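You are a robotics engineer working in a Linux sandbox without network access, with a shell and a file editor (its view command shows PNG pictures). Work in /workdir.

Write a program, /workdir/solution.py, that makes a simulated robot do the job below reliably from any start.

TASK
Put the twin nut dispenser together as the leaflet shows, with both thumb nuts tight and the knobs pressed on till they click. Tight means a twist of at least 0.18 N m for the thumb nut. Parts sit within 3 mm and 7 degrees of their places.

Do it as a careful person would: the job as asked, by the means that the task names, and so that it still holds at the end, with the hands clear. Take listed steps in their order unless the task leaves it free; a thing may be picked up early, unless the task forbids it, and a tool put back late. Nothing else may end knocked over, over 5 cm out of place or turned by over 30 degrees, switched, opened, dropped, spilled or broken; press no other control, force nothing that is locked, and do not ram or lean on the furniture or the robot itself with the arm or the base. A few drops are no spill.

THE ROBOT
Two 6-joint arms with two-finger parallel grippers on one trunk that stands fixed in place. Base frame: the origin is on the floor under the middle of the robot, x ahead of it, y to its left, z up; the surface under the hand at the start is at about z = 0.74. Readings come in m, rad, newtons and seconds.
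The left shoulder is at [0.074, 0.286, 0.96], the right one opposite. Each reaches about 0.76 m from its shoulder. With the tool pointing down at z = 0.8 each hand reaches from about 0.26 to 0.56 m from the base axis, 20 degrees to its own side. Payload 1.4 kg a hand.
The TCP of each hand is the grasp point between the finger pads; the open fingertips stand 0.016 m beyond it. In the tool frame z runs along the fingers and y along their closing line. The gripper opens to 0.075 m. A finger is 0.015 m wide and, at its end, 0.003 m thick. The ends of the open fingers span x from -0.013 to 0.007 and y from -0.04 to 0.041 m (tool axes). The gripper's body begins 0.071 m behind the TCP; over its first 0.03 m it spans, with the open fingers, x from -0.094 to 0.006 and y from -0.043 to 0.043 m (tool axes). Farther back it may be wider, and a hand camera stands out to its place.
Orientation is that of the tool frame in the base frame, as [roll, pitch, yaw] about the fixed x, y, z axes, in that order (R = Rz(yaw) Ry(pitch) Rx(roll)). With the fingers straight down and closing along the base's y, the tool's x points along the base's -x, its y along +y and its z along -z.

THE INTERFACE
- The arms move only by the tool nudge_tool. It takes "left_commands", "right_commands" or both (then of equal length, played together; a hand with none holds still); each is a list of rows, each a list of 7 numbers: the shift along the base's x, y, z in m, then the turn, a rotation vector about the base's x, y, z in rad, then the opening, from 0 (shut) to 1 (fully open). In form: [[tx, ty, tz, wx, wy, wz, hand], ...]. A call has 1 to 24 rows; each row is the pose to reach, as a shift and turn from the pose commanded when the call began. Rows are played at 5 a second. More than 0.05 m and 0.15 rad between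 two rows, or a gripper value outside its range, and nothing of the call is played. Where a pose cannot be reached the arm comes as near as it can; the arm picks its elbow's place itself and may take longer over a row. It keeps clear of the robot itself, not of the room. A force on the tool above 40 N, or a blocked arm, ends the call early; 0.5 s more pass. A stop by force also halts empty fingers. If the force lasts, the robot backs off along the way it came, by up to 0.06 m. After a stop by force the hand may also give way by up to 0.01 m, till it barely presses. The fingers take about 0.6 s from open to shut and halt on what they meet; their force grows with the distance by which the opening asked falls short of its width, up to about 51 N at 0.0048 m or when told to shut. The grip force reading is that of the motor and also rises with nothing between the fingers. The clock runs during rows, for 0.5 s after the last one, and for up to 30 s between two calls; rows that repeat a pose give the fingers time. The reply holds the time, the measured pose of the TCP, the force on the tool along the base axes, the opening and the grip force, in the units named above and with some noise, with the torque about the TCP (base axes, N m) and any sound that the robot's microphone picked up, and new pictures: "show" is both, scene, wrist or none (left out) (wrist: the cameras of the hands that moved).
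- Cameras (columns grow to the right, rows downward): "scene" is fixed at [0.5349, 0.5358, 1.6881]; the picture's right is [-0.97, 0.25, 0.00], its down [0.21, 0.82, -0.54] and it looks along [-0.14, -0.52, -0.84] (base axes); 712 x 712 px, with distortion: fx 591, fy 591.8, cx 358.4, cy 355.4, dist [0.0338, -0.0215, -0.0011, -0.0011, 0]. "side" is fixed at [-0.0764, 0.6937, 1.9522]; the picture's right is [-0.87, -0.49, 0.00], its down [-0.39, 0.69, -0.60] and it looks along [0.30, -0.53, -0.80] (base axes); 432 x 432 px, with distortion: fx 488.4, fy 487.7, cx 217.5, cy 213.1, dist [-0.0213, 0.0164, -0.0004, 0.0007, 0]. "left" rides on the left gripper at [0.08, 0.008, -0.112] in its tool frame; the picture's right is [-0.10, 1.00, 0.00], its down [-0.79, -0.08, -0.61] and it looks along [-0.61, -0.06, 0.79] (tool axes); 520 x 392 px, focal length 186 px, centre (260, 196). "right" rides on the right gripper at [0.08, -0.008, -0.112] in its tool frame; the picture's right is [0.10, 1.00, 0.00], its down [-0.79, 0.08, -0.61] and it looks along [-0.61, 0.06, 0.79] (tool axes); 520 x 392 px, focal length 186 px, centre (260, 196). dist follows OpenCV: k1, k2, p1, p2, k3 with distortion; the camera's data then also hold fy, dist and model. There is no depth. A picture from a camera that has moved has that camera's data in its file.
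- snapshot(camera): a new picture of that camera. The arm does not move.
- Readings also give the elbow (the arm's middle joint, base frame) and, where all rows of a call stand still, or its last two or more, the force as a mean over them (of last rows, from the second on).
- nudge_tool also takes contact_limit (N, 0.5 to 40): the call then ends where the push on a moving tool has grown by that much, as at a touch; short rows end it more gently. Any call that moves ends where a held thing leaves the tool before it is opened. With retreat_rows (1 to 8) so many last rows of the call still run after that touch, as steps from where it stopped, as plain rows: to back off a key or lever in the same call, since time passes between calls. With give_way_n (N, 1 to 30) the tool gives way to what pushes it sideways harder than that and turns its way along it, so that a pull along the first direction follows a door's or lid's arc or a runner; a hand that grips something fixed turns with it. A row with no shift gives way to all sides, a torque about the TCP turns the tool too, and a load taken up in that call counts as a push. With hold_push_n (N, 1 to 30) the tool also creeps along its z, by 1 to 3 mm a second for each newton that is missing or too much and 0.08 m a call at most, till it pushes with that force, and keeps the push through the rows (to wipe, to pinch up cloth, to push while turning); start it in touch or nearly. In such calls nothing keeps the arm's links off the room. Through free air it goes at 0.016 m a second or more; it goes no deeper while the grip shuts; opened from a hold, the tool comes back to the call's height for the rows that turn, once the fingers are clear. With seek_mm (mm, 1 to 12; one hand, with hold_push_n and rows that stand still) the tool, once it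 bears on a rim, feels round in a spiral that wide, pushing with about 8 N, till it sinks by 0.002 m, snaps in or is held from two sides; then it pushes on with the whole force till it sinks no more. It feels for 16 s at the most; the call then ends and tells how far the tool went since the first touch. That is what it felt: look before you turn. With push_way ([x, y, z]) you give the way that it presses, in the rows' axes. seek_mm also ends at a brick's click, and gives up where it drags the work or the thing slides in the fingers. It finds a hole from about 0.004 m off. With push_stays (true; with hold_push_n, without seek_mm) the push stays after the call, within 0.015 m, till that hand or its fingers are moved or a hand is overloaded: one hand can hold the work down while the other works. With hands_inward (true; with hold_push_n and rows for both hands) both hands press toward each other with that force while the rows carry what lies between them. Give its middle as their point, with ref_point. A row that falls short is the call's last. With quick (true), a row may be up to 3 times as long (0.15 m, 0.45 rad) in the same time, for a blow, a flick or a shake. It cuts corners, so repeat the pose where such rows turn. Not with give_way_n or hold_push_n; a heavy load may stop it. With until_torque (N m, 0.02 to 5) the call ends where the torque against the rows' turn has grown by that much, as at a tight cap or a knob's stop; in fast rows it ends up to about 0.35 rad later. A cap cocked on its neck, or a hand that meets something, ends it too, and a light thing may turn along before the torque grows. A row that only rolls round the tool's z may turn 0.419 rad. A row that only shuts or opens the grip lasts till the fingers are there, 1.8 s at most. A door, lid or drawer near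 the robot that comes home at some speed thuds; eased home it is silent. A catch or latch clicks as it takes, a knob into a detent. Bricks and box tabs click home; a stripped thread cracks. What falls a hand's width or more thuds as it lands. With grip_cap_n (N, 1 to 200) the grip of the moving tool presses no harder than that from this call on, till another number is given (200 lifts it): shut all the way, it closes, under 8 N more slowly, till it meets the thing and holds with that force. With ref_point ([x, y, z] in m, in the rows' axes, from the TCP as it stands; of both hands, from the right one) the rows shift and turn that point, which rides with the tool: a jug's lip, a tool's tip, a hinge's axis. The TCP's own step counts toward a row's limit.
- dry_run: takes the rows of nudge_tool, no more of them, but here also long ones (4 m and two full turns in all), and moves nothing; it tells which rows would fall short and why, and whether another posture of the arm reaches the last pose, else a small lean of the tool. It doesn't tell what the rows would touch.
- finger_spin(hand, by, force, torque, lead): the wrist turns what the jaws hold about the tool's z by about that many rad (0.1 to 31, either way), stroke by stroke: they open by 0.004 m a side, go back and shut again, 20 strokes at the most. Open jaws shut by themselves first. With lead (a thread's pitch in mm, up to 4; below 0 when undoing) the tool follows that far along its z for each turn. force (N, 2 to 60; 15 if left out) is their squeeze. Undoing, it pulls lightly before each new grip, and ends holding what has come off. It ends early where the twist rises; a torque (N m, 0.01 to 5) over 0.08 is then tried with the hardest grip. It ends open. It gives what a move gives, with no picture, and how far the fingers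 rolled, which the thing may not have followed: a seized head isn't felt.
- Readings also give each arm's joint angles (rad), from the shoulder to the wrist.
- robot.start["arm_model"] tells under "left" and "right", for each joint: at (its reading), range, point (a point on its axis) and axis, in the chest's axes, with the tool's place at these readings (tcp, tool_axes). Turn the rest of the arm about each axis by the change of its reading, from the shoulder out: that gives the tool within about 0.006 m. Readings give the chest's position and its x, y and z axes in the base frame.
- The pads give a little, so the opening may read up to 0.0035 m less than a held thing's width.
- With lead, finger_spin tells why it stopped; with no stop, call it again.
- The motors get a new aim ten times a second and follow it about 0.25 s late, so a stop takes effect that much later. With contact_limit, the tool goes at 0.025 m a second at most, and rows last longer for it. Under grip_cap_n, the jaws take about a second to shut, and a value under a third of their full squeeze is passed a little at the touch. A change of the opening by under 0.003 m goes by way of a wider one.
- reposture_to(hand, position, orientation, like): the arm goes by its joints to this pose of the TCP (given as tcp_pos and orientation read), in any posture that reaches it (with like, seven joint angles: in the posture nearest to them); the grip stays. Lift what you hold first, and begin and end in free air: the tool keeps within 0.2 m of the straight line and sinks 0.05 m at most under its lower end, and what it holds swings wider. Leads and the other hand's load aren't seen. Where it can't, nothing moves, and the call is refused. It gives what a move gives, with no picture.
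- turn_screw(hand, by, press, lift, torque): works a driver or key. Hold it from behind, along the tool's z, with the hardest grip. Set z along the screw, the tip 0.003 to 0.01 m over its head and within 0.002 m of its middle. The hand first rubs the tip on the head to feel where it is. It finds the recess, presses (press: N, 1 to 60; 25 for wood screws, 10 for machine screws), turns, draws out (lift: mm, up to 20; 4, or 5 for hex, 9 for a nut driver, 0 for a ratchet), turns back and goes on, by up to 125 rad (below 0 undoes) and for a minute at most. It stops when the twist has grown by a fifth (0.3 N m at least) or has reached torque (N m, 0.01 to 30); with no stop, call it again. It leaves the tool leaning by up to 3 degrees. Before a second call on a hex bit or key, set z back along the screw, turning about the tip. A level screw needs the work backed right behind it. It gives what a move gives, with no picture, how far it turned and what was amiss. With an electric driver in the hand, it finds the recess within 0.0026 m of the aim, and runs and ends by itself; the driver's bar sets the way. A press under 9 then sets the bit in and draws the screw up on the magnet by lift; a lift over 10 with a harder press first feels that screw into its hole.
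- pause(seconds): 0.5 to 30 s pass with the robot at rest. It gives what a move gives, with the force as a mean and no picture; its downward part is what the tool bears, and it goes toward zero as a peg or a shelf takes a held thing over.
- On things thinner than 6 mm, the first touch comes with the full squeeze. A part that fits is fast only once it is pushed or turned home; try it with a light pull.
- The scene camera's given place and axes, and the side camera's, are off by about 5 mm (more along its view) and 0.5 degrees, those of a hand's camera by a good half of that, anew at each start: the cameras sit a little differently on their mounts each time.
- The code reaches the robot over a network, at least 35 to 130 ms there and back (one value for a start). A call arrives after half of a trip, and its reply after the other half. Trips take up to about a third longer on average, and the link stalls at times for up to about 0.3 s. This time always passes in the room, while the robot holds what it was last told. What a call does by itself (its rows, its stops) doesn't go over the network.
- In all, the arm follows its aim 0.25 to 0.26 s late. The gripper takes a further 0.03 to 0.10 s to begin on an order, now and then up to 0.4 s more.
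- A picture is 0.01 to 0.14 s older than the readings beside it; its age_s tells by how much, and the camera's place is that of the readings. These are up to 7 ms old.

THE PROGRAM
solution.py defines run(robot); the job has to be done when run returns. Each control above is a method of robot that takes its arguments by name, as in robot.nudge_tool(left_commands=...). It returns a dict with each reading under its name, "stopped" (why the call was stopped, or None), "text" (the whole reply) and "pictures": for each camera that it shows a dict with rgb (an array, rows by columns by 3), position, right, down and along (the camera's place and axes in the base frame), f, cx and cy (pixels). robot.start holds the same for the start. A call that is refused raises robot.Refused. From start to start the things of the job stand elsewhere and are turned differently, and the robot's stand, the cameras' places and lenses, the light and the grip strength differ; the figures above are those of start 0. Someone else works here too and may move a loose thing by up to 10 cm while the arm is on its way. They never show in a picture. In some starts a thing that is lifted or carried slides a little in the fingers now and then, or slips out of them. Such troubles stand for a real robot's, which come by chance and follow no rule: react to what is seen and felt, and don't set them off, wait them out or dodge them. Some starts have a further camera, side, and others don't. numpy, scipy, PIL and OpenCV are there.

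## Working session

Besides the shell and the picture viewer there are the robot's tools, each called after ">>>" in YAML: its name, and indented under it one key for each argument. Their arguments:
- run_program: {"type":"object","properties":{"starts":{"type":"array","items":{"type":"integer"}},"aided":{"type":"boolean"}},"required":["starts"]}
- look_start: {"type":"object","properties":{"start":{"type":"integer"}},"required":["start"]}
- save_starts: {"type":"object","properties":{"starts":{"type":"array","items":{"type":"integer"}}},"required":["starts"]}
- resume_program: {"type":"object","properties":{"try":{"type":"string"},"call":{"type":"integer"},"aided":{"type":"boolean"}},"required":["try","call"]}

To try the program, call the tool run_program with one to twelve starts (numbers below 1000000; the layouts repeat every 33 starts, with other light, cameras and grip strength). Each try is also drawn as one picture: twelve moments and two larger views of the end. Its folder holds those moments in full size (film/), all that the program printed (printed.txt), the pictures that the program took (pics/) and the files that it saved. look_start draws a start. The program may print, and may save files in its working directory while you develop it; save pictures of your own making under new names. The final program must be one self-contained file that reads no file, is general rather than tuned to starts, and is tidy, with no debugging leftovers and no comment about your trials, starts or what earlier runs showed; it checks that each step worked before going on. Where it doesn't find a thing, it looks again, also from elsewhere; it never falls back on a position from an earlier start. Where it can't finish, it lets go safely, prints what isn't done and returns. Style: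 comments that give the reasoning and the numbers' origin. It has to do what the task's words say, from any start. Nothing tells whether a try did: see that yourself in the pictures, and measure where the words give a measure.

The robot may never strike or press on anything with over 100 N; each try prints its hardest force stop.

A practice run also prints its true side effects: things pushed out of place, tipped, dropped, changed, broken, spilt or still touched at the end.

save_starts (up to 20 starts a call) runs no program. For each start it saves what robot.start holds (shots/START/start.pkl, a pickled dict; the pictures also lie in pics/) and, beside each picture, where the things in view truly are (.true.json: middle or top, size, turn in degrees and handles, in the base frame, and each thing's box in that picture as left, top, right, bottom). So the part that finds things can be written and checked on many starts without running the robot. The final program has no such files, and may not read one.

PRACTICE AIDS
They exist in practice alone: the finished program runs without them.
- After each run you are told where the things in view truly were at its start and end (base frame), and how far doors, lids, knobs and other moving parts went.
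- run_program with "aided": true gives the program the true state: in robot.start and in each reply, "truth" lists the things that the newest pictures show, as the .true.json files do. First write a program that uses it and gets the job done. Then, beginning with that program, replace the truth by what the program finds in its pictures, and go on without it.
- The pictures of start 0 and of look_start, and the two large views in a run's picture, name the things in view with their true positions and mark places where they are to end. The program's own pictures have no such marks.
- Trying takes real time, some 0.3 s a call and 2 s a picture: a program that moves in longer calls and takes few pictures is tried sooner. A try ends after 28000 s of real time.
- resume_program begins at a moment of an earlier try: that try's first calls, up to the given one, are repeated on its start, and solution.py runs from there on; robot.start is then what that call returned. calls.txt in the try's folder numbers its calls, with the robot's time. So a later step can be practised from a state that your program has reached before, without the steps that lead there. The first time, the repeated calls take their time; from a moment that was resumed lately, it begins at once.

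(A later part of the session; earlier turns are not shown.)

>>> run_program:
  starts: [260,265,300,301,304,307,310,313,316,319,322,325]
  aided: true

```text
start 260: the program ran to its end; ended at 604 s after 252 calls; force stops 0; side effects: none; picture: runs/043_start260/film.png
truly, at the start (base frame, m): dispenser stand middle [0.444, 0.326, 0.795], turned -93.0 degrees; bridge plate middle [0.325, 0.35, 0.745], turned -90.0 degrees; catch cup middle [0.245, 0.285, 0.761], turned -21.0 degrees; wheel housing middle [0.52, 0.587, 0.771], turned -165.0 degrees; paddle wheel middle [0.358, 0.656, 0.758], turned -78.0 degrees; hopper middle [0.513, 0.763, 0.794], turned -114.0 degrees; red hopper lid middle [0.341, 0.788, 0.754], turned 123.0 degrees; red price ticket middle [0.513, -0.018, 0.769], turned -80.0 degrees; catch cup middle [0.497, -0.132, 0.761], turned -5.0 degrees; wheel housing middle [0.313, 0.154, 0.771], turned -27.0 degrees; paddle wheel middle [0.323, 0.06, 0.758], turned -80.0 degrees; hopper middle [0.707, 0.071, 0.794], turned 110.0 degrees; green hopper lid middle [0.314, -0.039, 0.754], turned 128.0 degrees; green price ticket middle [0.498, 0.066, 0.769], turned -80.0 degrees; thumb nut middle [0.304, 0.585, 0.748], turned 63.0 degrees; wheel knob middle [0.44, 0.536, 0.749], turned 64.0 degrees
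truly, at the end (base frame, m): dispenser stand middle [0.444, 0.326, 0.795], turned -93.0 degrees; bridge plate middle [0.455, 0.326, 0.833], turned -93.0 degrees; catch cup middle [0.454, 0.279, 0.777], turned -9.0 degrees; wheel housing middle [0.458, 0.374, 0.846], turned -93.0 degrees; paddle wheel middle [0.445, 0.278, 0.864], turned -94.0 degrees; hopper middle [0.513, 0.763, 0.794], turned -114.0 degrees; red hopper lid middle [0.341, 0.788, 0.754], turned 123.0 degrees; red price ticket middle [0.513, -0.018, 0.769], turned -80.0 degrees; catch cup middle [0.459, 0.375, 0.777], turned 53.0 degrees; wheel housing middle [0.452, 0.278, 0.846], turned 86.0 degrees; paddle wheel middle [0.451, 0.374, 0.864], turned -93.0 degrees; hopper middle [0.707, 0.071, 0.794], turned 110.0 degrees; green hopper lid middle [0.314, -0.039, 0.754], turned 128.0 degrees; green price ticket middle [0.498, 0.066, 0.769], turned -80.0 degrees; thumb nut middle [0.463, 0.443, 0.846], turned 4.0 degrees; wheel knob middle [0.44, 0.536, 0.749], turned 64.0 degrees
CRASH lying(kind, 45)] * (toppled and kind in LIDS):
                                       ~~~~~~~~~~~~~~~~~~^~~~~~~~~~~~~~~~~~~~~~~~~~~~
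TypeError: can't multiply sequence by non-int of type 'numpy.bool'
 | placed 9 | t 604 wall 841 cpu 69 MB 276 | ['26 something has been moved', '31 something has been moved']

start 265: the program ran to its end; ended at 876 s after 413 calls; force stops 1, the hardest at 40 N; side effects: none; picture: runs/043_start265/film.png
truly, at the start (base frame, m): dispenser stand middle [0.583, 0.019, 0.795], turned -105.0 degrees; bridge plate middle [0.44, -0.1, 0.745], turned -91.0 degrees; catch cup middle [0.43, 0.138, 0.761], turned -121.0 degrees; wheel housing middle [0.37, 0.317, 0.771], turned -73.0 degrees; paddle wheel middle [0.451, 0.231, 0.758], turned -97.0 degrees; hopper middle [0.626, 0.341, 0.794], turned -161.0 degrees; red hopper lid middle [0.503, 0.368, 0.754], turned -168.0 degrees; red price ticket middle [0.602, -0.286, 0.769], turned -87.0 degrees; catch cup middle [0.365, -0.475, 0.761], turned 72.0 degrees; wheel housing middle [0.439, -0.278, 0.771], turned -88.0 degrees; paddle wheel middle [0.52, -0.33, 0.758], turned -82.0 degrees; hopper middle [0.708, -0.267, 0.794], turned 139.0 degrees; green hopper lid middle [0.557, -0.428, 0.754], turned 111.0 degrees; green price ticket middle [0.597, -0.2, 0.769], turned -87.0 degrees; thumb nut middle [0.371, -0.042, 0.748], turned 158.0 degrees; wheel knob middle [0.561, 0.252, 0.749], turned -178.0 degrees
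truly, at the end (base frame, m): dispenser stand middle [0.583, 0.019, 0.795], turned -105.0 degrees; bridge plate middle [0.594, 0.016, 0.833], turned -105.0 degrees; catch cup middle [0.608, 0.062, 0.777], turned -106.0 degrees; wheel housing middle [0.606, 0.062, 0.846], turned -105.0 degrees; paddle wheel middle [0.598, 0.064, 0.864], turned -105.0 degrees; hopper middle [0.606, 0.063, 0.924], turned -105.0 degrees; red hopper lid middle [0.503, 0.368, 0.754], turned -168.0 degrees; red price ticket middle [0.602, -0.286, 0.769], turned -87.0 degrees; catch cup middle [0.58, -0.03, 0.777], turned 146.0 degrees; wheel housing middle [0.582, -0.03, 0.846], turned -105.0 degrees; paddle wheel middle [0.574, -0.029, 0.864], turned -105.0 degrees; hopper middle [0.708, -0.267, 0.794], turned 139.0 degrees; green hopper lid middle [0.557, -0.428, 0.754], turned 111.0 degrees; green price ticket middle [0.597, -0.2, 0.769], turned -87.0 degrees; thumb nut middle [0.624, 0.13, 0.846], turned 151.0 degrees; wheel knob middle [0.544, -0.021, 0.864], turned -105.0 degrees
CRASH lying(kind, 45)] * (toppled and kind in LIDS):
                                       ~~~~~~~~~~~~~~~~~~^~~~~~~~~~~~~~~~~~~~~~~~~~~~
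TypeError: can't multiply sequence by non-int of type 'numpy.bool'
 | placed 12 | t 876 wall 1233 cpu 76 MB 319 | ['195 stopped in row 4 (left hand): the force on the tool passed i']

start 300: the program ran to its end; ended at 938 s after 443 calls; force stops 0; side effects: none; picture: runs/043_start300/film.png
truly, at the start (base frame, m): dispenser stand middle [0.49, -0.037, 0.795], turned -83.0 degrees; bridge plate middle [0.364, -0.022, 0.745], turned -91.0 degrees; catch cup middle [0.527, 0.223, 0.761], turned 146.0 degrees; wheel housing middle [0.375, 0.284, 0.771], turned 157.0 degrees; paddle wheel middle [0.397, 0.182, 0.758], turned -100.0 degrees; hopper middle [0.634, 0.257, 0.794], turned -55.0 degrees; red hopper lid middle [0.515, 0.458, 0.754], turned -165.0 degrees; red price ticket middle [0.652, -0.397, 0.769], turned -90.0 degrees; catch cup middle [0.351, -0.365, 0.761], turned -166.0 degrees; wheel housing middle [0.427, -0.237, 0.771], turned 104.0 degrees; paddle wheel middle [0.521, -0.351, 0.758], turned -91.0 degrees; hopper middle [0.551, -0.509, 0.794], turned -19.0 degrees; green hopper lid middle [0.424, -0.489, 0.754], turned -38.0 degrees; green price ticket middle [0.652, -0.311, 0.769], turned -90.0 degrees; thumb nut middle [0.603, -0.074, 0.748], turned 6.0 degrees; wheel knob middle [0.418, 0.447, 0.749], turned -53.0 degrees
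truly, at the end (base frame, m): dispenser stand middle [0.49, -0.037, 0.795], turned -83.0 degrees; bridge plate middle [0.501, -0.037, 0.833], turned -83.0 degrees; catch cup middle [0.497, 0.01, 0.777], turned 124.0 degrees; wheel housing middle [0.495, 0.011, 0.846], turned 96.0 degrees; paddle wheel middle [0.486, 0.01, 0.864], turned -82.0 degrees; hopper middle [0.495, 0.011, 0.924], turned -84.0 degrees; red hopper lid middle [0.495, 0.011, 0.984], turned 96.0 degrees; red price ticket middle [0.439, 0.005, 0.777], turned -83.0 degrees; catch cup middle [0.508, -0.082, 0.777], turned -128.0 degrees; wheel housing middle [0.506, -0.085, 0.846], turned 97.0 degrees; paddle wheel middle [0.497, -0.086, 0.864], turned -83.0 degrees; hopper middle [0.507, -0.086, 0.924], turned 97.0 degrees; green hopper lid middle [0.507, -0.086, 0.984], turned -82.0 degrees; green price ticket middle [0.448, -0.09, 0.777], turned -83.0 degrees; thumb nut middle [0.488, 0.081, 0.846], turned -83.0 degrees; wheel knob middle [0.466, -0.089, 0.864], turned -83.0 degrees
DONE | placed 17 | t 936 wall 1389 cpu 103 MB 314 | ['133 the arm fell short']

start 301: the program ran to its end; ended at 1137 s after 546 calls; force stops 0; side effects: none; picture: runs/043_start301/film.png
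truly, at the start (base frame, m): dispenser stand middle [0.554, 0.062, 0.795], turned -114.0 degrees; bridge plate middle [0.386, 0.112, 0.745], turned 95.0 degrees; catch cup middle [0.532, 0.279, 0.761], turned 180.0 degrees; wheel housing middle [0.395, 0.295, 0.771], turned -84.0 degrees; paddle wheel middle [0.494, 0.362, 0.758], turned -109.0 degrees; hopper middle [0.602, 0.434, 0.794], turned -84.0 degrees; red hopper lid middle [0.401, 0.527, 0.754], turned 132.0 degrees; red price ticket middle [0.624, -0.236, 0.769], turned -101.0 degrees; catch cup middle [0.509, -0.175, 0.761], turned 159.0 degrees; wheel housing middle [0.694, -0.449, 0.771], turned 155.0 degrees; paddle wheel middle [0.478, -0.281, 0.758], turned -119.0 degrees; hopper middle [0.606, -0.335, 0.794], turned -91.0 degrees; green hopper lid middle [0.553, -0.447, 0.754], turned -116.0 degrees; green price ticket middle [0.641, -0.151, 0.769], turned -101.0 degrees; thumb nut middle [0.376, 0.387, 0.748], turned 0.0 degrees; wheel knob middle [0.637, 0.279, 0.749], turned 147.0 degrees
truly, at the end (base frame, m): dispenser stand middle [0.554, 0.062, 0.795], turned -114.0 degrees; bridge plate middle [0.564, 0.058, 0.833], turned 66.0 degrees; catch cup middle [0.584, 0.102, 0.777], turned 156.0 degrees; wheel housing middle [0.583, 0.102, 0.846], turned -114.0 degrees; paddle wheel middle [0.576, 0.105, 0.864], turned -114.0 degrees; hopper middle [0.583, 0.102, 0.924], turned -114.0 degrees; red hopper lid middle [0.583, 0.101, 0.984], turned 66.0 degrees; red price ticket middle [0.533, 0.123, 0.777], turned -114.0 degrees; catch cup middle [0.545, 0.013, 0.777], turned -165.0 degrees; wheel housing middle [0.544, 0.014, 0.846], turned -115.0 degrees; paddle wheel middle [0.538,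 0.017, 0.864], turned -115.0 degrees; hopper middle [0.543, 0.014, 0.924], turned -115.0 degrees; green hopper lid middle [0.543, 0.013, 0.984], turned -115.0 degrees; green price ticket middle [0.494, 0.037, 0.777], turned -114.0 degrees; thumb nut middle [0.612, 0.165, 0.846], turned -89.0 degrees; wheel knob middle [0.547, 0.118, 0.864], turned -114.0 degrees
DONE | placed 17 | t 1136 wall 1552 cpu 106 MB 266 | []

start 304: the program ran to its end; ended at 571 s after 248 calls; force stops 0; side effects: none; picture: runs/043_start304/film.png
truly, at the start (base frame, m): dispenser stand middle [0.407, -0.341, 0.795], turned -90.0 degrees; bridge plate middle [0.285, -0.3, 0.745], turned -94.0 degrees; catch cup middle [0.306, 0.144, 0.761], turned 80.0 degrees; wheel housing middle [0.211, -0.235, 0.771], turned 90.0 degrees; paddle wheel middle [0.414, 0.002, 0.758], turned -55.0 degrees; hopper middle [0.531, -0.009, 0.794], turned -50.0 degrees; red hopper lid middle [0.244, 0.039, 0.754], turned -63.0 degrees; red price ticket middle [0.497, -0.615, 0.769], turned -85.0 degrees; catch cup middle [0.295, -0.547, 0.761], turned 16.0 degrees; wheel housing middle [0.235, -0.642, 0.771], turned 169.0 degrees; paddle wheel middle [0.384, -0.524, 0.758], turned -85.0 degrees; hopper middle [0.313, -0.805, 0.794], turned -157.0 degrees; green hopper lid middle [0.486, -0.743, 0.754], turned -27.0 degrees; green price ticket middle [0.489, -0.529, 0.769], turned -85.0 degrees; thumb nut middle [0.265, -0.125, 0.748], turned -157.0 degrees; wheel knob middle [0.197, -0.122, 0.749], turned 167.0 degrees
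truly, at the end (base frame, m): dispenser stand middle [0.408, -0.341, 0.795], turned -90.0 degrees; bridge plate middle [0.419, -0.34, 0.833], turned -90.0 degrees; catch cup middle [0.42, -0.39, 0.777], turned 3.0 degrees; wheel housing middle [0.419, -0.292, 0.846], turned 90.0 degrees; paddle wheel middle [0.411, -0.293, 0.864], turned -90.0 degrees; hopper middle [0.531, -0.009, 0.794], turned -50.0 degrees; red hopper lid middle [0.244, 0.039, 0.754], turned -63.0 degrees; red price ticket middle [0.497, -0.615, 0.769], turned -85.0 degrees; catch cup middle [0.419, -0.291, 0.777], turned 62.0 degrees; wheel housing middle [0.419, -0.388, 0.846], turned -90.0 degrees; paddle wheel middle [0.41, -0.389, 0.864], turned -90.0 degrees; hopper middle [0.313, -0.805, 0.794], turned -157.0 degrees; green hopper lid middle [0.486, -0.743, 0.754], turned -27.0 degrees; green price ticket middle [0.489, -0.529, 0.769], turned -85.0 degrees; thumb nut middle [0.419, -0.459, 0.846], turned 70.0 degrees; wheel knob middle [0.197, -0.122, 0.749], turned 167.0 degrees
CRASH lying(kind, 45)] * (toppled and kind in LIDS):
                                       ~~~~~~~~~~~~~~~~~~^~~~~~~~~~~~~~~~~~~~~~~~~~~~
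TypeError: can't multiply sequence by non-int of type 'numpy.bool'
 | placed 9 | t 570 wall 802 cpu 60 MB 269 | ['112 stopped in row 7 (right hand): the held thing left the tool;']

start 307: the program ran to its end; ended at 1016 s after 476 calls; force stops 0; side effects: none; picture: runs/043_start307/film.png
truly, at the start (base frame, m): dispenser stand middle [0.487, -0.041, 0.795], turned -89.0 degrees; bridge plate middle [0.343, 0.017, 0.745], turned -99.0 degrees; catch cup middle [0.634, 0.336, 0.761], turned 101.0 degrees; wheel housing middle [0.363, 0.295, 0.771], turned -165.0 degrees; paddle wheel middle [0.509, 0.193, 0.758], turned -74.0 degrees; hopper middle [0.585, 0.449, 0.794], turned -34.0 degrees; red hopper lid middle [0.618, 0.223, 0.754], turned 8.0 degrees; red price ticket middle [0.634, -0.398, 0.769], turned -82.0 degrees; catch cup middle [0.412, -0.39, 0.761], turned -151.0 degrees; wheel housing middle [0.539, -0.248, 0.771], turned -148.0 degrees; paddle wheel middle [0.337, -0.244, 0.758], turned -105.0 degrees; hopper middle [0.504, -0.543, 0.794], turned -82.0 degrees; green hopper lid middle [0.401, -0.494, 0.754], turned 138.0 degrees; green price ticket middle [0.622, -0.313, 0.769], turned -82.0 degrees; thumb nut middle [0.288, 0.348, 0.748], turned 67.0 degrees; wheel knob middle [0.586, 0.08, 0.749], turned 29.0 degrees
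truly, at the end (base frame, m): dispenser stand middle [0.487, -0.041, 0.795], turned -89.0 degrees; bridge plate middle [0.499, -0.041, 0.833], turned -89.0 degrees; catch cup middle [0.498, 0.007, 0.777], turned 12.0 degrees; wheel housing middle [0.498, 0.008, 0.846], turned -89.0 degrees; paddle wheel middle [0.491, 0.008, 0.864], turned -90.0 degrees; hopper middle [0.498, 0.008, 0.924], turned -89.0 degrees; red hopper lid middle [0.498, 0.008, 0.984], turned -89.0 degrees; red price ticket middle [0.441, 0.006, 0.777], turned -89.0 degrees; catch cup middle [0.498, -0.089, 0.777], turned -104.0 degrees; wheel housing middle [0.5, -0.089, 0.846], turned -88.0 degrees; paddle wheel middle [0.493, -0.089, 0.864], turned -89.0 degrees; hopper middle [0.499, -0.088, 0.924], turned -88.0 degrees; green hopper lid middle [0.5, -0.089, 0.984], turned 92.0 degrees; green price ticket middle [0.444, -0.089, 0.777], turned -89.0 degrees; thumb nut middle [0.496, 0.078, 0.846], turned -60.0 degrees; wheel knob middle [0.461, -0.089, 0.864], turned -91.0 degrees
DONE | placed 17 | t 1015 wall 1413 cpu 107 MB 248 | ['59 the fingers are empty', '156 stopped in row 8 (left hand): the held thing left the tool; ', '176 stopped in row 7 (left hand): the held thing left the tool; ', '178 stopped in row 1 (left hand): the held thing left the tool; ', '267 something has been moved']

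start 310: the program ran to its end; ended at 920 s after 423 calls; force stops 0; side effects: none; picture: runs/043_start310/film.png
truly, at the start (base frame, m): dispenser stand middle [0.495, 0.1, 0.795], turned -90.0 degrees; bridge plate middle [0.357, -0.01, 0.745], turned 106.0 degrees; catch cup middle [0.664, 0.444, 0.761], turned -12.0 degrees; wheel housing middle [0.371, 0.31, 0.771], turned 152.0 degrees; paddle wheel middle [0.537, 0.351, 0.758], turned -107.0 degrees; hopper middle [0.506, 0.583, 0.794], turned -91.0 degrees; red hopper lid middle [0.325, 0.465, 0.754], turned -104.0 degrees; red price ticket middle [0.594, -0.236, 0.769], turned -89.0 degrees; catch cup middle [0.398, -0.198, 0.761], turned -111.0 degrees; wheel housing middle [0.388, -0.282, 0.771], turned -104.0 degrees; paddle wheel middle [0.503, -0.123, 0.758], turned -92.0 degrees; hopper middle [0.448, -0.404, 0.794], turned 143.0 degrees; green hopper lid middle [0.682, -0.34, 0.754], turned -46.0 degrees; green price ticket middle [0.592, -0.15, 0.769], turned -89.0 degrees; thumb nut middle [0.311, 0.159, 0.748], turned -177.0 degrees; wheel knob middle [0.419, 0.462, 0.749], turned -42.0 degrees
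truly, at the end (base frame, m): dispenser stand middle [0.495, 0.1, 0.795], turned -91.0 degrees; bridge plate middle [0.506, 0.1, 0.833], turned 90.0 degrees; catch cup middle [0.508, 0.148, 0.777], turned -13.0 degrees; wheel housing middle [0.505, 0.148, 0.846], turned 89.0 degrees; paddle wheel middle [0.497, 0.148, 0.864], turned -90.0 degrees; hopper middle [0.505, 0.148, 0.924], turned -91.0 degrees; red hopper lid middle [0.506, 0.147, 0.984], turned -91.0 degrees; red price ticket middle [0.45, 0.149, 0.777], turned -91.0 degrees; catch cup middle [0.507, 0.053, 0.777], turned -98.0 degrees; wheel housing middle [0.505, 0.052, 0.846], turned -91.0 degrees; paddle wheel middle [0.497, 0.052, 0.864], turned -90.0 degrees; hopper middle [0.505, 0.052, 0.924], turned 89.0 degrees; green hopper lid middle [0.504, 0.053, 0.984], turned -91.0 degrees; green price ticket middle [0.449, 0.053, 0.777], turned -91.0 degrees; thumb nut middle [0.507, 0.218, 0.846], turned 153.0 degrees; wheel knob middle [0.465, 0.053, 0.864], turned 89.0 degrees
DONE | placed 17 | t 919 wall 1312 cpu 94 MB 267 | []

start 313: the program ran to its end; ended at 610 s after 274 calls; force stops 0; side effects: none; picture: runs/043_start313/film.png
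truly, at the start (base frame, m): dispenser stand middle [0.493, -0.135, 0.795], turned -90.0 degrees; bridge plate middle [0.379, -0.091, 0.745], turned -96.0 degrees; catch cup middle [0.493, 0.128, 0.761], turned 3.0 degrees; wheel housing middle [0.364, 0.197, 0.771], turned 33.0 degrees; paddle wheel middle [0.504, 0.239, 0.758], turned -84.0 degrees; hopper middle [0.47, 0.347, 0.794], turned -136.0 degrees; red hopper lid middle [0.654, 0.21, 0.754], turned -137.0 degrees; red price ticket middle [0.623, -0.437, 0.769], turned -58.0 degrees; catch cup middle [0.292, -0.223, 0.761], turned -78.0 degrees; wheel housing middle [0.414, -0.51, 0.771], turned 91.0 degrees; paddle wheel middle [0.448, -0.324, 0.758], turned -76.0 degrees; hopper middle [0.548, -0.578, 0.794], turned -136.0 degrees; green hopper lid middle [0.349, -0.347, 0.754], turned 106.0 degrees; green price ticket middle [0.577, -0.364, 0.769], turned -58.0 degrees; thumb nut middle [0.353, 0.087, 0.748], turned -168.0 degrees; wheel knob middle [0.595, -0.233, 0.749], turned -162.0 degrees
truly, at the end (base frame, m): dispenser stand middle [0.493, -0.135, 0.795], turned -90.0 degrees; bridge plate middle [0.504, -0.134, 0.833], turned -90.0 degrees; catch cup middle [0.505, -0.086, 0.777], turned -12.0 degrees; wheel housing middle [0.504, -0.087, 0.846], turned 90.0 degrees; paddle wheel middle [0.497, -0.086, 0.864], turned -90.0 degrees; hopper middle [0.47, 0.347, 0.794], turned -136.0 degrees; red hopper lid middle [0.654, 0.21, 0.754], turned -137.0 degrees; red price ticket middle [0.623, -0.437, 0.769], turned -58.0 degrees; catch cup middle [0.504, -0.182, 0.777], turned -68.0 degrees; wheel housing middle [0.505, -0.183, 0.846], turned 90.0 degrees; paddle wheel middle [0.498, -0.183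, 0.864], turned -90.0 degrees; hopper middle [0.548, -0.578, 0.794], turned -136.0 degrees; green hopper lid middle [0.349, -0.347, 0.754], turned 106.0 degrees; green price ticket middle [0.577, -0.364, 0.769], turned -58.0 degrees; thumb nut middle [0.505, -0.253, 0.846], turned 112.0 degrees; wheel knob middle [0.595, -0.233, 0.749], turned -162.0 degrees
CRASH lying(kind, 45)] * (toppled and kind in LIDS):
                                       ~~~~~~~~~~~~~~~~~~^~~~~~~~~~~~~~~~~~~~~~~~~~~~
TypeError: can't multiply sequence by non-int of type 'numpy.bool'
 | placed 9 | t 610 wall 850 cpu 62 MB 253 | ['11 something has been moved']

start 316: the program ran to its end; ended at 663 s after 291 calls; force stops 0; side effects: none; picture: runs/043_start316/film.png
truly, at the start (base frame, m): dispenser stand middle [0.522, 0.27, 0.795], turned -82.0 degrees; bridge plate middle [0.399, 0.326, 0.745], turned -91.0 degrees; catch cup middle [0.426, 0.737, 0.761], turned 79.0 degrees; wheel housing middle [0.314, 0.349, 0.771], turned 176.0 degrees; paddle wheel middle [0.519, 0.595, 0.758], turned -87.0 degrees; hopper middle [0.345, 0.581, 0.794], turned 38.0 degrees; red hopper lid middle [0.69, 0.666, 0.754], turned 42.0 degrees; red price ticket middle [0.584, -0.024, 0.769], turned -69.0 degrees; catch cup middle [0.297, 0.147, 0.761], turned -86.0 degrees; wheel housing middle [0.669, -0.089, 0.771], turned 160.0 degrees; paddle wheel middle [0.328, 0.041, 0.758], turned -77.0 degrees; hopper middle [0.537, -0.145, 0.794], turned 134.0 degrees; green hopper lid middle [0.357, -0.057, 0.754], turned -47.0 degrees; green price ticket middle [0.554, 0.056, 0.769], turned -69.0 degrees; thumb nut middle [0.459, 0.526, 0.748], turned -26.0 degrees; wheel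 knob middle [0.323, 0.476, 0.749], turned -163.0 degrees
truly, at the end (base frame, m): dispenser stand middle [0.522, 0.27, 0.795], turned -82.0 degrees; bridge plate middle [0.532, 0.273, 0.833], turned -82.0 degrees; catch cup middle [0.54, 0.223, 0.777], turned 28.0 degrees; wheel housing middle [0.525, 0.319, 0.846], turned 98.0 degrees; paddle wheel middle [0.519, 0.595, 0.758], turned -87.0 degrees; hopper middle [0.464, -0.017, 0.794], turned -33.0 degrees; red hopper lid middle [0.645, 0.622, 0.754], turned 40.0 degrees; red price ticket middle [0.584, -0.024, 0.769], turned -69.0 degrees; catch cup middle [0.526, 0.319, 0.777], turned -37.0 degrees; wheel housing middle [0.669, -0.089, 0.771], turned 160.0 degrees; paddle wheel middle [0.328, 0.041, 0.758], turned -77.0 degrees; hopper middle [0.563, 0.491, 0.794], turned -151.0 degrees; green hopper lid middle [0.357, -0.057, 0.754], turned -47.0 degrees; green price ticket middle [0.554, 0.056, 0.769], turned -69.0 degrees; thumb nut middle [0.517, 0.389, 0.846], turned -95.0 degrees; wheel knob middle [0.323, 0.476, 0.749], turned -163.0 degrees
CRASH lying(kind, 45)] * (toppled and kind in LIDS):
                                       ~~~~~~~~~~~~~~~~~~^~~~~~~~~~~~~~~~~~~~~~~~~~~~
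TypeError: can't multiply sequence by non-int of type 'numpy.bool'
 | placed 6 | t 662 wall 932 cpu 66 MB 266 | ['54 something has been moved']

start 319: the program ran to its end; ended at 883 s after 421 calls; force stops 1, the hardest at 40 N; side effects: none; picture: runs/043_start319/film.png
truly, at the start (base frame, m): dispenser stand middle [0.566, -0.055, 0.795], turned -94.0 degrees; bridge plate middle [0.431, 0.024, 0.745], turned -93.0 degrees; catch cup middle [0.351, 0.115, 0.761], turned -93.0 degrees; wheel housing middle [0.415, 0.227, 0.771], turned -48.0 degrees; paddle wheel middle [0.535, 0.287, 0.758], turned -108.0 degrees; hopper middle [0.734, 0.359, 0.794], turned 110.0 degrees; red hopper lid middle [0.377, 0.364, 0.754], turned 148.0 degrees; red price ticket middle [0.72, -0.344, 0.769], turned -87.0 degrees; catch cup middle [0.372, -0.208, 0.761], turned -67.0 degrees; wheel housing middle [0.505, -0.266, 0.771], turned -85.0 degrees; paddle wheel middle [0.501, -0.386, 0.758], turned -78.0 degrees; hopper middle [0.615, -0.561, 0.794], turned -8.0 degrees; green hopper lid middle [0.405, -0.378, 0.754], turned 109.0 degrees; green price ticket middle [0.715, -0.258, 0.769], turned -87.0 degrees; thumb nut middle [0.623, 0.125, 0.748], turned -84.0 degrees; wheel knob middle [0.496, 0.478, 0.749], turned -113.0 degrees
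truly, at the end (base frame, m): dispenser stand middle [0.566, -0.055, 0.795], turned -94.0 degrees; bridge plate middle [0.578, -0.055, 0.833], turned -94.0 degrees; catch cup middle [0.576, -0.104, 0.777], turned -159.0 degrees; wheel housing middle [0.581, -0.007, 0.846], turned -94.0 degrees; paddle wheel middle [0.574, -0.007, 0.864], turned -94.0 degrees; hopper middle [0.58, -0.008, 0.924], turned 86.0 degrees; red hopper lid middle [0.377, 0.364, 0.754], turned 148.0 degrees; red price ticket middle [0.72, -0.344, 0.769], turned -87.0 degrees; catch cup middle [0.581, -0.008, 0.777], turned -54.0 degrees; wheel housing middle [0.575, -0.103, 0.846], turned -96.0 degrees; paddle wheel middle [0.566, -0.102, 0.864], turned -97.0 degrees; hopper middle [0.615, -0.561, 0.794], turned -8.0 degrees; green hopper lid middle [0.405, -0.378, 0.754], turned 109.0 degrees; green price ticket middle [0.715, -0.258, 0.769], turned -87.0 degrees; thumb nut middle [0.586, 0.062, 0.846], turned -123.0 degrees; wheel knob middle [0.535, -0.098, 0.864], turned 83.0 degrees
CRASH lying(kind, 45)] * (toppled and kind in LIDS):
                                       ~~~~~~~~~~~~~~~~~~^~~~~~~~~~~~~~~~~~~~~~~~~~~~
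TypeError: can't multiply sequence by non-int of type 'numpy.bool'
 | placed 12 | t 883 wall 1242 cpu 72 MB 315 | ['218 stopped in row 4 (left hand): the force on the tool passed i']

start 322: the program ran to its end; ended at 1348 s after 644 calls; force stops 1, the hardest at 42 N; side effects: none; picture: runs/043_start322/film.png
truly, at the start (base frame, m): dispenser stand middle [0.512, -0.006, 0.795], turned 81.0 degrees; bridge plate middle [0.362, -0.024, 0.745], turned -90.0 degrees; catch cup middle [0.539, 0.21, 0.761], turned -106.0 degrees; wheel housing middle [0.417, 0.197, 0.771], turned 176.0 degrees; paddle wheel middle [0.428, 0.295, 0.758], turned -104.0 degrees; hopper middle [0.56, 0.381, 0.794], turned 10.0 degrees; red hopper lid middle [0.363, 0.517, 0.754], turned -132.0 degrees; red price ticket middle [0.639, -0.342, 0.769], turned -91.0 degrees; catch cup middle [0.555, -0.4, 0.761], turned 0.0 degrees; wheel housing middle [0.546, -0.215, 0.771], turned -90.0 degrees; paddle wheel middle [0.554, -0.283, 0.758], turned -87.0 degrees; hopper middle [0.358, -0.25, 0.794], turned 179.0 degrees; green hopper lid middle [0.347, -0.36, 0.754], turned -53.0 degrees; green price ticket middle [0.641, -0.256, 0.769], turned -91.0 degrees; thumb nut middle [0.321, 0.307, 0.748], turned 20.0 degrees; wheel knob middle [0.309, 0.17, 0.749], turned -132.0 degrees
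truly, at the end (base frame, m): dispenser stand middle [0.426, -0.025, 0.795], turned -87.0 degrees; bridge plate middle [0.438, -0.025, 0.833], turned 93.0 degrees; catch cup middle [0.439, -0.073, 0.777], turned 54.0 degrees; wheel housing middle [0.436, 0.023, 0.846], turned -89.0 degrees; paddle wheel middle [0.428, 0.022, 0.864], turned 91.0 degrees; hopper middle [0.435, 0.023, 0.924], turned -89.0 degrees; red hopper lid middle [0.435, 0.022, 0.984], turned 91.0 degrees; red price ticket middle [0.378, 0.021, 0.777], turned -88.0 degrees; catch cup middle [0.437, 0.024, 0.777], turned -118.0 degrees; wheel housing middle [0.44, -0.074, 0.846], turned -88.0 degrees; paddle wheel middle [0.431, -0.075, 0.864], turned -88.0 degrees; hopper middle [0.44, -0.074, 0.924], turned -88.0 degrees; green hopper lid middle [0.439, -0.073, 0.984], turned -88.0 degrees; green price ticket middle [0.641, -0.256, 0.769], turned -92.0 degrees; thumb nut middle [0.443, -0.142, 0.846], turned 176.0 degrees; wheel knob middle [0.399, -0.076, 0.864], turned 92.0 degrees
FAILED no grip takes the green ticket to its place | placed 16 | t 1347 wall 1810 cpu 152 MB 280 | ['10 something has been moved', '388 stopped in row 11 (left hand): the held thing left the tool;', '519 the arm fell short', '532 stopped in row 5 (right hand): the force on the tool passed ', '534 the arm fell short', '554 stopped in row 5 (right hand): the arm was blocked (hand on ', '556 the arm fell short', '573 stopped in row 5 (right hand): the arm was blocked (hand on ', '575 the arm fell short', '595 stopped in row 5 (right hand): the arm was blocked (hand on ', '597 stopped in row 23 (right hand): the held thing left the tool', '641 no grip takes the green ticket to its place', '641 no grip takes the green ticket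 to its place', '641 no grip takes the green ticket to its place', '641 no grip takes the green ticket to its place', '641 no grip takes the green ticket to its place', '641 no grip takes the green ticket to its place', '641 no grip takes the green ticket to its place', '641 no grip takes the green ticket to its place', '641 no grip takes the green ticket to its place', '641 no grip takes the green ticket to its place']

start 325: the program ran to its end; ended at 761 s after 338 calls; force stops 0; side effects: none; picture: runs/043_start325/film.png
truly, at the start (base frame, m): dispenser stand middle [0.481, 0.108, 0.795], turned -88.0 degrees; bridge plate middle [0.339, 0.055, 0.745], turned -95.0 degrees; catch cup middle [0.37, 0.619, 0.761], turned 11.0 degrees; wheel housing middle [0.346, 0.333, 0.771], turned -69.0 degrees; paddle wheel middle [0.432, 0.427, 0.758], turned -68.0 degrees; hopper middle [0.579, 0.396, 0.794], turned 85.0 degrees; red hopper lid middle [0.613, 0.571, 0.754], turned 68.0 degrees; red price ticket middle [0.617, -0.266, 0.769], turned -92.0 degrees; catch cup middle [0.352, -0.21, 0.761], turned -21.0 degrees; wheel housing middle [0.493, -0.095, 0.771], turned 167.0 degrees; paddle wheel middle [0.513, -0.213, 0.758], turned -120.0 degrees; hopper middle [0.545, -0.36, 0.794], turned -19.0 degrees; green hopper lid middle [0.357, -0.377, 0.754], turned -159.0 degrees; green price ticket middle [0.619, -0.18, 0.769], turned -92.0 degrees; thumb nut middle [0.486, 0.324, 0.748], turned 99.0 degrees; wheel knob middle [0.329, 0.438, 0.749], turned -84.0 degrees
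truly, at the end (base frame, m): dispenser stand middle [0.481, 0.108, 0.795], turned -88.0 degrees; bridge plate middle [0.494, 0.109, 0.833], turned -88.0 degrees; catch cup middle [0.49, 0.157, 0.777], turned -48.0 degrees; wheel housing middle [0.491, 0.158, 0.846], turned -88.0 degrees; paddle wheel middle [0.483, 0.158, 0.864], turned -87.0 degrees; hopper middle [0.492, 0.158, 0.924], turned 93.0 degrees; red hopper lid middle [0.613, 0.571, 0.754], turned 68.0 degrees; red price ticket middle [0.617, -0.266, 0.769], turned -92.0 degrees; catch cup middle [0.496, 0.061, 0.777], turned 11.0 degrees; wheel housing middle [0.496, 0.061, 0.846], turned 91.0 degrees; paddle wheel middle [0.489, 0.06, 0.864], turned -89.0 degrees; hopper middle [0.545, -0.36, 0.794], turned -19.0 degrees; green hopper lid middle [0.357, -0.377, 0.754], turned -159.0 degrees; green price ticket middle [0.619, -0.18, 0.769], turned -92.0 degrees; thumb nut middle [0.497, -0.009, 0.846], turned -1.0 degrees; wheel knob middle [0.457, 0.06, 0.864], turned 91.0 degrees
CRASH lying(kind, 45)] * (toppled and kind in LIDS):
                                       ~~~~~~~~~~~~~~~~~~^~~~~~~~~~~~~~~~~~~~~~~~~~~~
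TypeError: can't multiply sequence by non-int of type 'numpy.bool'
 | placed 12 | t 761 wall 1095 cpu 71 MB 270 | []
```

```bash
cd /workdir; grep -n "toppled" src/*.py; echo; sed -n '/^def rests/,/^$/p' src/20_parts.py; grep -n "CRASH" -B12 runs/043_start316/log.txt | tail -30 | cut -c1-200
```

```text
src/25_arm.py:44:    def toppled(self):
src/50_plan.py:194:# Grips (tip, width, y) for each way of lying toppled, from either side. A hopper on its broad side is taken by a wall.
src/50_plan.py:308:    def stations(self, taboo=None, toppled=False):
src/50_plan.py:313:        for rest in rests(kind, toppled) + [lying(kind, 45)] * (toppled and kind in LIDS):
src/50_plan.py:329:        rash = 12 * self.body.toppled()
src/50_plan.py:331:            seats += [*pockets, *self.stations(toppled=self.body.toppled())]
src/70_hands.py:23:        out = 0.03 * body.pose()[:3, :3] @ grip.up * (body.toppled() and (body.kind in LIDS or grip.width < 3 * MM))
src/70_hands.py:58:        self.shut(arm, body, grip, 0.6 * HANDLING[body.kind][0] * (body.toppled() and body.kind in (HOPPER, HOUSING)))
src/70_hands.py:62:        light = body.kind not in (PLATE, HOPPER) and not body.toppled() and not body.source
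src/80_job.py:78:        costs, poses = min(map(plan.costs, plan.stations(toppled=body.fallen)),

def rests(kind, fallen):
    """The ways in which a part may lie on the table. A ticket cannot stand there."""
    return [frame(kind.rest * EZ)] * (kind not in TICKETS) + (TOPPLED.get(kind, []) if fallen else [])
178-                ~~^^^^
179-  File "/workdir/snap/042/80_job.py", line 179, in advance
180-    cost, *leg = plan.first_leg([seat], 3 + 2 * self.detours.count(body), self.pockets * (body.kind in TICKETS))
181-                 ~~~~~~~~~~~~~~^^^^^^^^^^^^^^^^^^^^^^^^^^^^^^^^^^^^^^^^^^^^^^^^^^^^^^^^^^^^^^^^^^^^^^^^^^^^^^^^^
182-  File "/workdir/snap/042/50_plan.py", line 331, in first_leg
183-    seats += [*pockets, *self.stations(toppled=self.body.toppled())]
184-                         ~~~~~~~~~~~~~^^^^^^^^^^^^^^^^^^^^^^^^^^^^^
185-  File "/workdir/snap/042/50_plan.py", line 313, in stations
186-    for rest in rests(kind, toppled) + [lying(kind, 45)] * (toppled and kind in LIDS):
187-                                       ~~~~~~~~~~~~~~~~~~^~~~~~~~~~~~~~~~~~~~~~~~~~~~
188-TypeError: can't multiply sequence by non-int of type 'numpy.bool'
189-
190:CRASH lying(kind, 45)] * (toppled and kind in LIDS):
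```

```bash
cd /workdir; grep -n "^==" runs/043_start322/log.txt | tail -8; awk '/^== green ticket/{f=1} f' runs/043_start322/log.txt | cut -c1-220 | head -70
```

```text
403:== green ticket call 641 t 1336.4 cpu 148
405:== green ticket call 641 t 1336.4 cpu 149
407:== green ticket call 641 t 1336.4 cpu 149
409:== green ticket call 641 t 1336.4 cpu 149
411:== green ticket call 641 t 1336.4 cpu 149
413:== green ticket call 641 t 1336.4 cpu 149
415:== green ticket call 641 t 1336.4 cpu 149
417:== green ticket call 641 t 1336.4 cpu 149
== green ticket call 641 t 1336.4 cpu 148
  TROUBLE 641 no grip takes the green ticket to its place
== green ticket call 641 t 1336.4 cpu 148
  TROUBLE 641 no grip takes the green ticket to its place
== green ticket call 641 t 1336.4 cpu 148
  TROUBLE 641 no grip takes the green ticket to its place
== green ticket call 641 t 1336.4 cpu 149
  TROUBLE 641 no grip takes the green ticket to its place
== green ticket call 641 t 1336.4 cpu 149
  TROUBLE 641 no grip takes the green ticket to its place
== green ticket call 641 t 1336.4 cpu 149
  TROUBLE 641 no grip takes the green ticket to its place
== green ticket call 641 t 1336.4 cpu 149
  TROUBLE 641 no grip takes the green ticket to its place
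== green ticket call 641 t 1336.4 cpu 149
  TROUBLE 641 no grip takes the green ticket to its place
== green ticket call 641 t 1336.4 cpu 149
  TROUBLE 641 no grip takes the green ticket to its place
== green ticket call 641 t 1336.4 cpu 149
  TROUBLE 641 no grip takes the green ticket to its place
FAILED no grip takes the green ticket to its place
  end dispenser stand [0.0 -11.6 55.0] yaw 0 tilt 0
  end bridge plate [0.6 0.4 93.0] yaw -180 tilt 0
  end catch cup [48.6 -1.1 37.0] yaw 141 tilt 0
  end wheel housing [-47.4 0.9 106.0] yaw -2 tilt 0
  end paddle wheel [-46.8 -7.1 124.0] yaw 178 tilt 90
  end hopper [-47.5 -0.1 184.0] yaw -2 tilt 0
  end red hopper lid [-46.5 -0.2 244.0] yaw 178 tilt 0
  end red price ticket [-48.4 -57.1 37.0] yaw -1 tilt 0
  end catch cup [-48.4 1.9 37.0] yaw -31 tilt 0
  end wheel housing [49.7 -0.2 106.0] yaw -1 tilt 0
  end paddle wheel [50.2 -9.2 124.0] yaw -1 tilt 90
  end hopper [49.7 -0.2 184.0] yaw -1 tilt 0
  end green hopper lid [48.6 -1.1 244.0] yaw -1 tilt 0
  end green price ticket [241.9 191.0 29.0] yaw -5 tilt 0
  end thumb nut [117.7 -0.7 106.0] yaw -97 tilt 0
  end wheel knob [49.5 -41.2 124.0] yaw 179 tilt 90
```

```bash
cd /workdir; sed -n 1,403p runs/043_start322/log.txt | grep -n "^==\|TROUBLE" | cut -c1-200 | tail -42; sed -n 1,40p runs/043_start322/log.txt | cut -c1-200
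```

```text
3:== cup call 9 t 34.7 cpu 16
6:  TROUBLE 10 something has been moved
7:== cup call 10 t 40.4 cpu 19
22:== cup call 27 t 67.0 cpu 23
38:== bridge plate call 46 t 105.6 cpu 28
54:== thumb nut call 70 t 145.2 cpu 33
68:== screw call 85 t 173.8 cpu 38
74:== thumb nut call 136 t 311.0 cpu 39
90:== screw call 155 t 347.3 cpu 43
96:== turn call 200 t 471.7 cpu 45
113:== turn call 218 t 504.2 cpu 47
121:== housing call 228 t 525.4 cpu 48
134:== housing call 244 t 552.8 cpu 53
149:== paddle wheel call 261 t 589.8 cpu 58
167:== paddle wheel call 284 t 637.9 cpu 65
190:== knob call 315 t 693.8 cpu 71
207:== knob call 335 t 732.7 cpu 76
227:== hopper call 361 t 784.1 cpu 82
242:== hopper call 378 t 820.3 cpu 87
250:  TROUBLE 388 stopped in row 11 (left hand): the held thing left the tool; the commanded pose is now the measured one
252:== hopper call 395 t 854.1 cpu 89
261:== hopper call 406 t 886.0 cpu 98
281:== red lid call 430 t 931.7 cpu 104
296:== red lid call 451 t 971.5 cpu 110
314:== red ticket call 475 t 1017.5 cpu 116
339:  TROUBLE 519 the arm fell short
343:  TROUBLE 532 stopped in row 5 (right hand): the force on the tool passed its limit at 42 N (the readings are from after the stop); the commanded pose is now the measured one
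344:  TROUBLE 534 the arm fell short
352:  TROUBLE 554 stopped in row 5 (right hand): the arm was blocked (hand on something outside); the commanded pose is now the measured one
353:  TROUBLE 556 the arm fell short
359:  TROUBLE 573 stopped in row 5 (right hand): the arm was blocked (hand on something outside); the commanded pose is now the measured one
360:  TROUBLE 575 the arm fell short
368:  TROUBLE 595 stopped in row 5 (right hand): the arm was blocked (hand on something outside); the commanded pose is now the measured one
371:  TROUBLE 597 stopped in row 23 (right hand): the held thing left the tool; the commanded pose is now the measured one
373:== red ticket call 604 t 1254.4 cpu 131
384:== red ticket call 620 t 1289.2 cpu 138
399:== green ticket call 641 t 1336.4 cpu 148
400:  TROUBLE 641 no grip takes the green ticket to its place
401:== green ticket call 641 t 1336.4 cpu 148
402:  TROUBLE 641 no grip takes the green ticket to its place
403:== green ticket call 641 t 1336.4 cpu 148
  inspect [0.509 -0.011 0.797] 0.55
survey stan:99 leaf:62 plat:99 lid:100 lid:90 hous:98 hous:94 whee:91 whee:95 hopp:91 hopp:92 rack:96 cup:98 cup:95 knob:99 knob:100 nut:98 nut:99 table [ 0.255  0.85  -0.995  0.615]
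== cup call 9 t 34.7 cpu 16
  pick cup right tilt 18 w 54.0 at [0.551 -0.406 0.761] trust 0.95
    10 look cup 0.00  
  TROUBLE 10 something has been moved
== cup call 10 t 40.4 cpu 19
  pick cup right tilt 12 w 54.0 at [0.483 -0.406 0.761] trust 0.99
    11 look cup 0.94  e-t(abs) [-4.9 -6.5 -0.2]
    13 steer 1 from 4.0 [-1.3 1.5 -0.2 0.2 -0.8 -0.2]
    16 look cup 0.98  e-t [-2.5 0.5 0.2] tilt 0
    width 51.6 in hand [-0.3 0.4 0.9 -0.4 0.0 -0.0]
    17 look cup 0.98 stand 0.69 off [-6.3 0.9 27.0 0.2 0.1 1.1] e-t [-0.1 -0.1 -1.2] tilt 0
    19 steer 1 from 4.7 [-0.2 0.4 13.0 0.3 -0.1 -0.5]
    20 look cup 1.00 stand 0.83 off [-0.0 0.2 12.8 0.3 -0.1 -0.3] e-t [0.5 -0.1 -0.4] tilt 0
    23 steer 3 from 2.8 [-0.1 1.2 11.8 0.5 -0.4 1.1]
    24 enter True [-0.5 -0.9 1.4 -0.3 -0.3 1.2]
    25 look cup 0.93 stand 0.93 off [0.0 -0.9 -0.7 -0.3 0.1 0.1] e-t [-0.0 -0.5 -0.9] tilt 0
    sink True [0.0 -0.9 -0.7 -0.3 0.1 0.1] 
    leave
    27 look cup 0.98 off [-0.4 -0.8 0.3 0.6 -0.1 -0.3] e-t [0.1 0.1 0.1] tilt 0
== cup call 27 t 67.0 cpu 23
  pick cup left tilt 18 w 54.0 at [0.538 0.205 0.761] trust 0.93
    29 look cup 0.95  e-t(abs) [-1.1 -4.9 -0.1]
    33 look cup 0.99  e-t [0.9 -1.2 -0.4] tilt 1
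    width 53.3 in hand [0.4 0.0 -1.8 -0.0 -0.2 -0.0]
    34 look cup 0.90 stand 0.98 off [5.5 6.7 29.6 2.2 -0.9 -0.5] e-t [-1.1 -2.7 -2.7] tilt 3
    37 steer 2 from 4.4 [-0.3 4.5 13.6 0.8 0.1 -0.3]
    38 look cup 0.87 stand 0.96 off [-0.0 4.9 14.4 1.0 -0.2 -0.1] e-t [-1.2 -1.9 -1.9] tilt 1
    39 steer 1 from 3.9 [0.3 0.4 10.3 -0.1 -0.2 -0.6]
    40 RUB from [0.4 -1.7 4.9 -0.6 -0.2 -0.6] rounds 3 True [3.1 0.5 -0.3 -0.3 -0.4 -0.8]
    43 enter True [3.1 0.5 -0.3 -0.3 -0.4 -0.8]
    44 left LOST ['green lid']
    44 look cup 0.89 stand 0.79 off [-0.0 1.1 -1.3 0.5 -0.6 -0.2] e-t [-1.8 -2.3 -1.5] tilt 0
    sink True [-0.0 1.1 -1.3 0.5 -0.6 -0.2] 
    leave
    46 look cup 0.97 off [-0.4 -0.5 0.1 0.2 -0.3 0.3] e-t [-1.0 -0.2 -0.2] tilt 0
== bridge plate call 46 t 105.6 cpu 28
  inspect [0.342 -0.366 0.754] 0.55
  pick bridge plate left tilt 30 w 62.4 at [0.359 -0.028 0.745] trust 0.94
```

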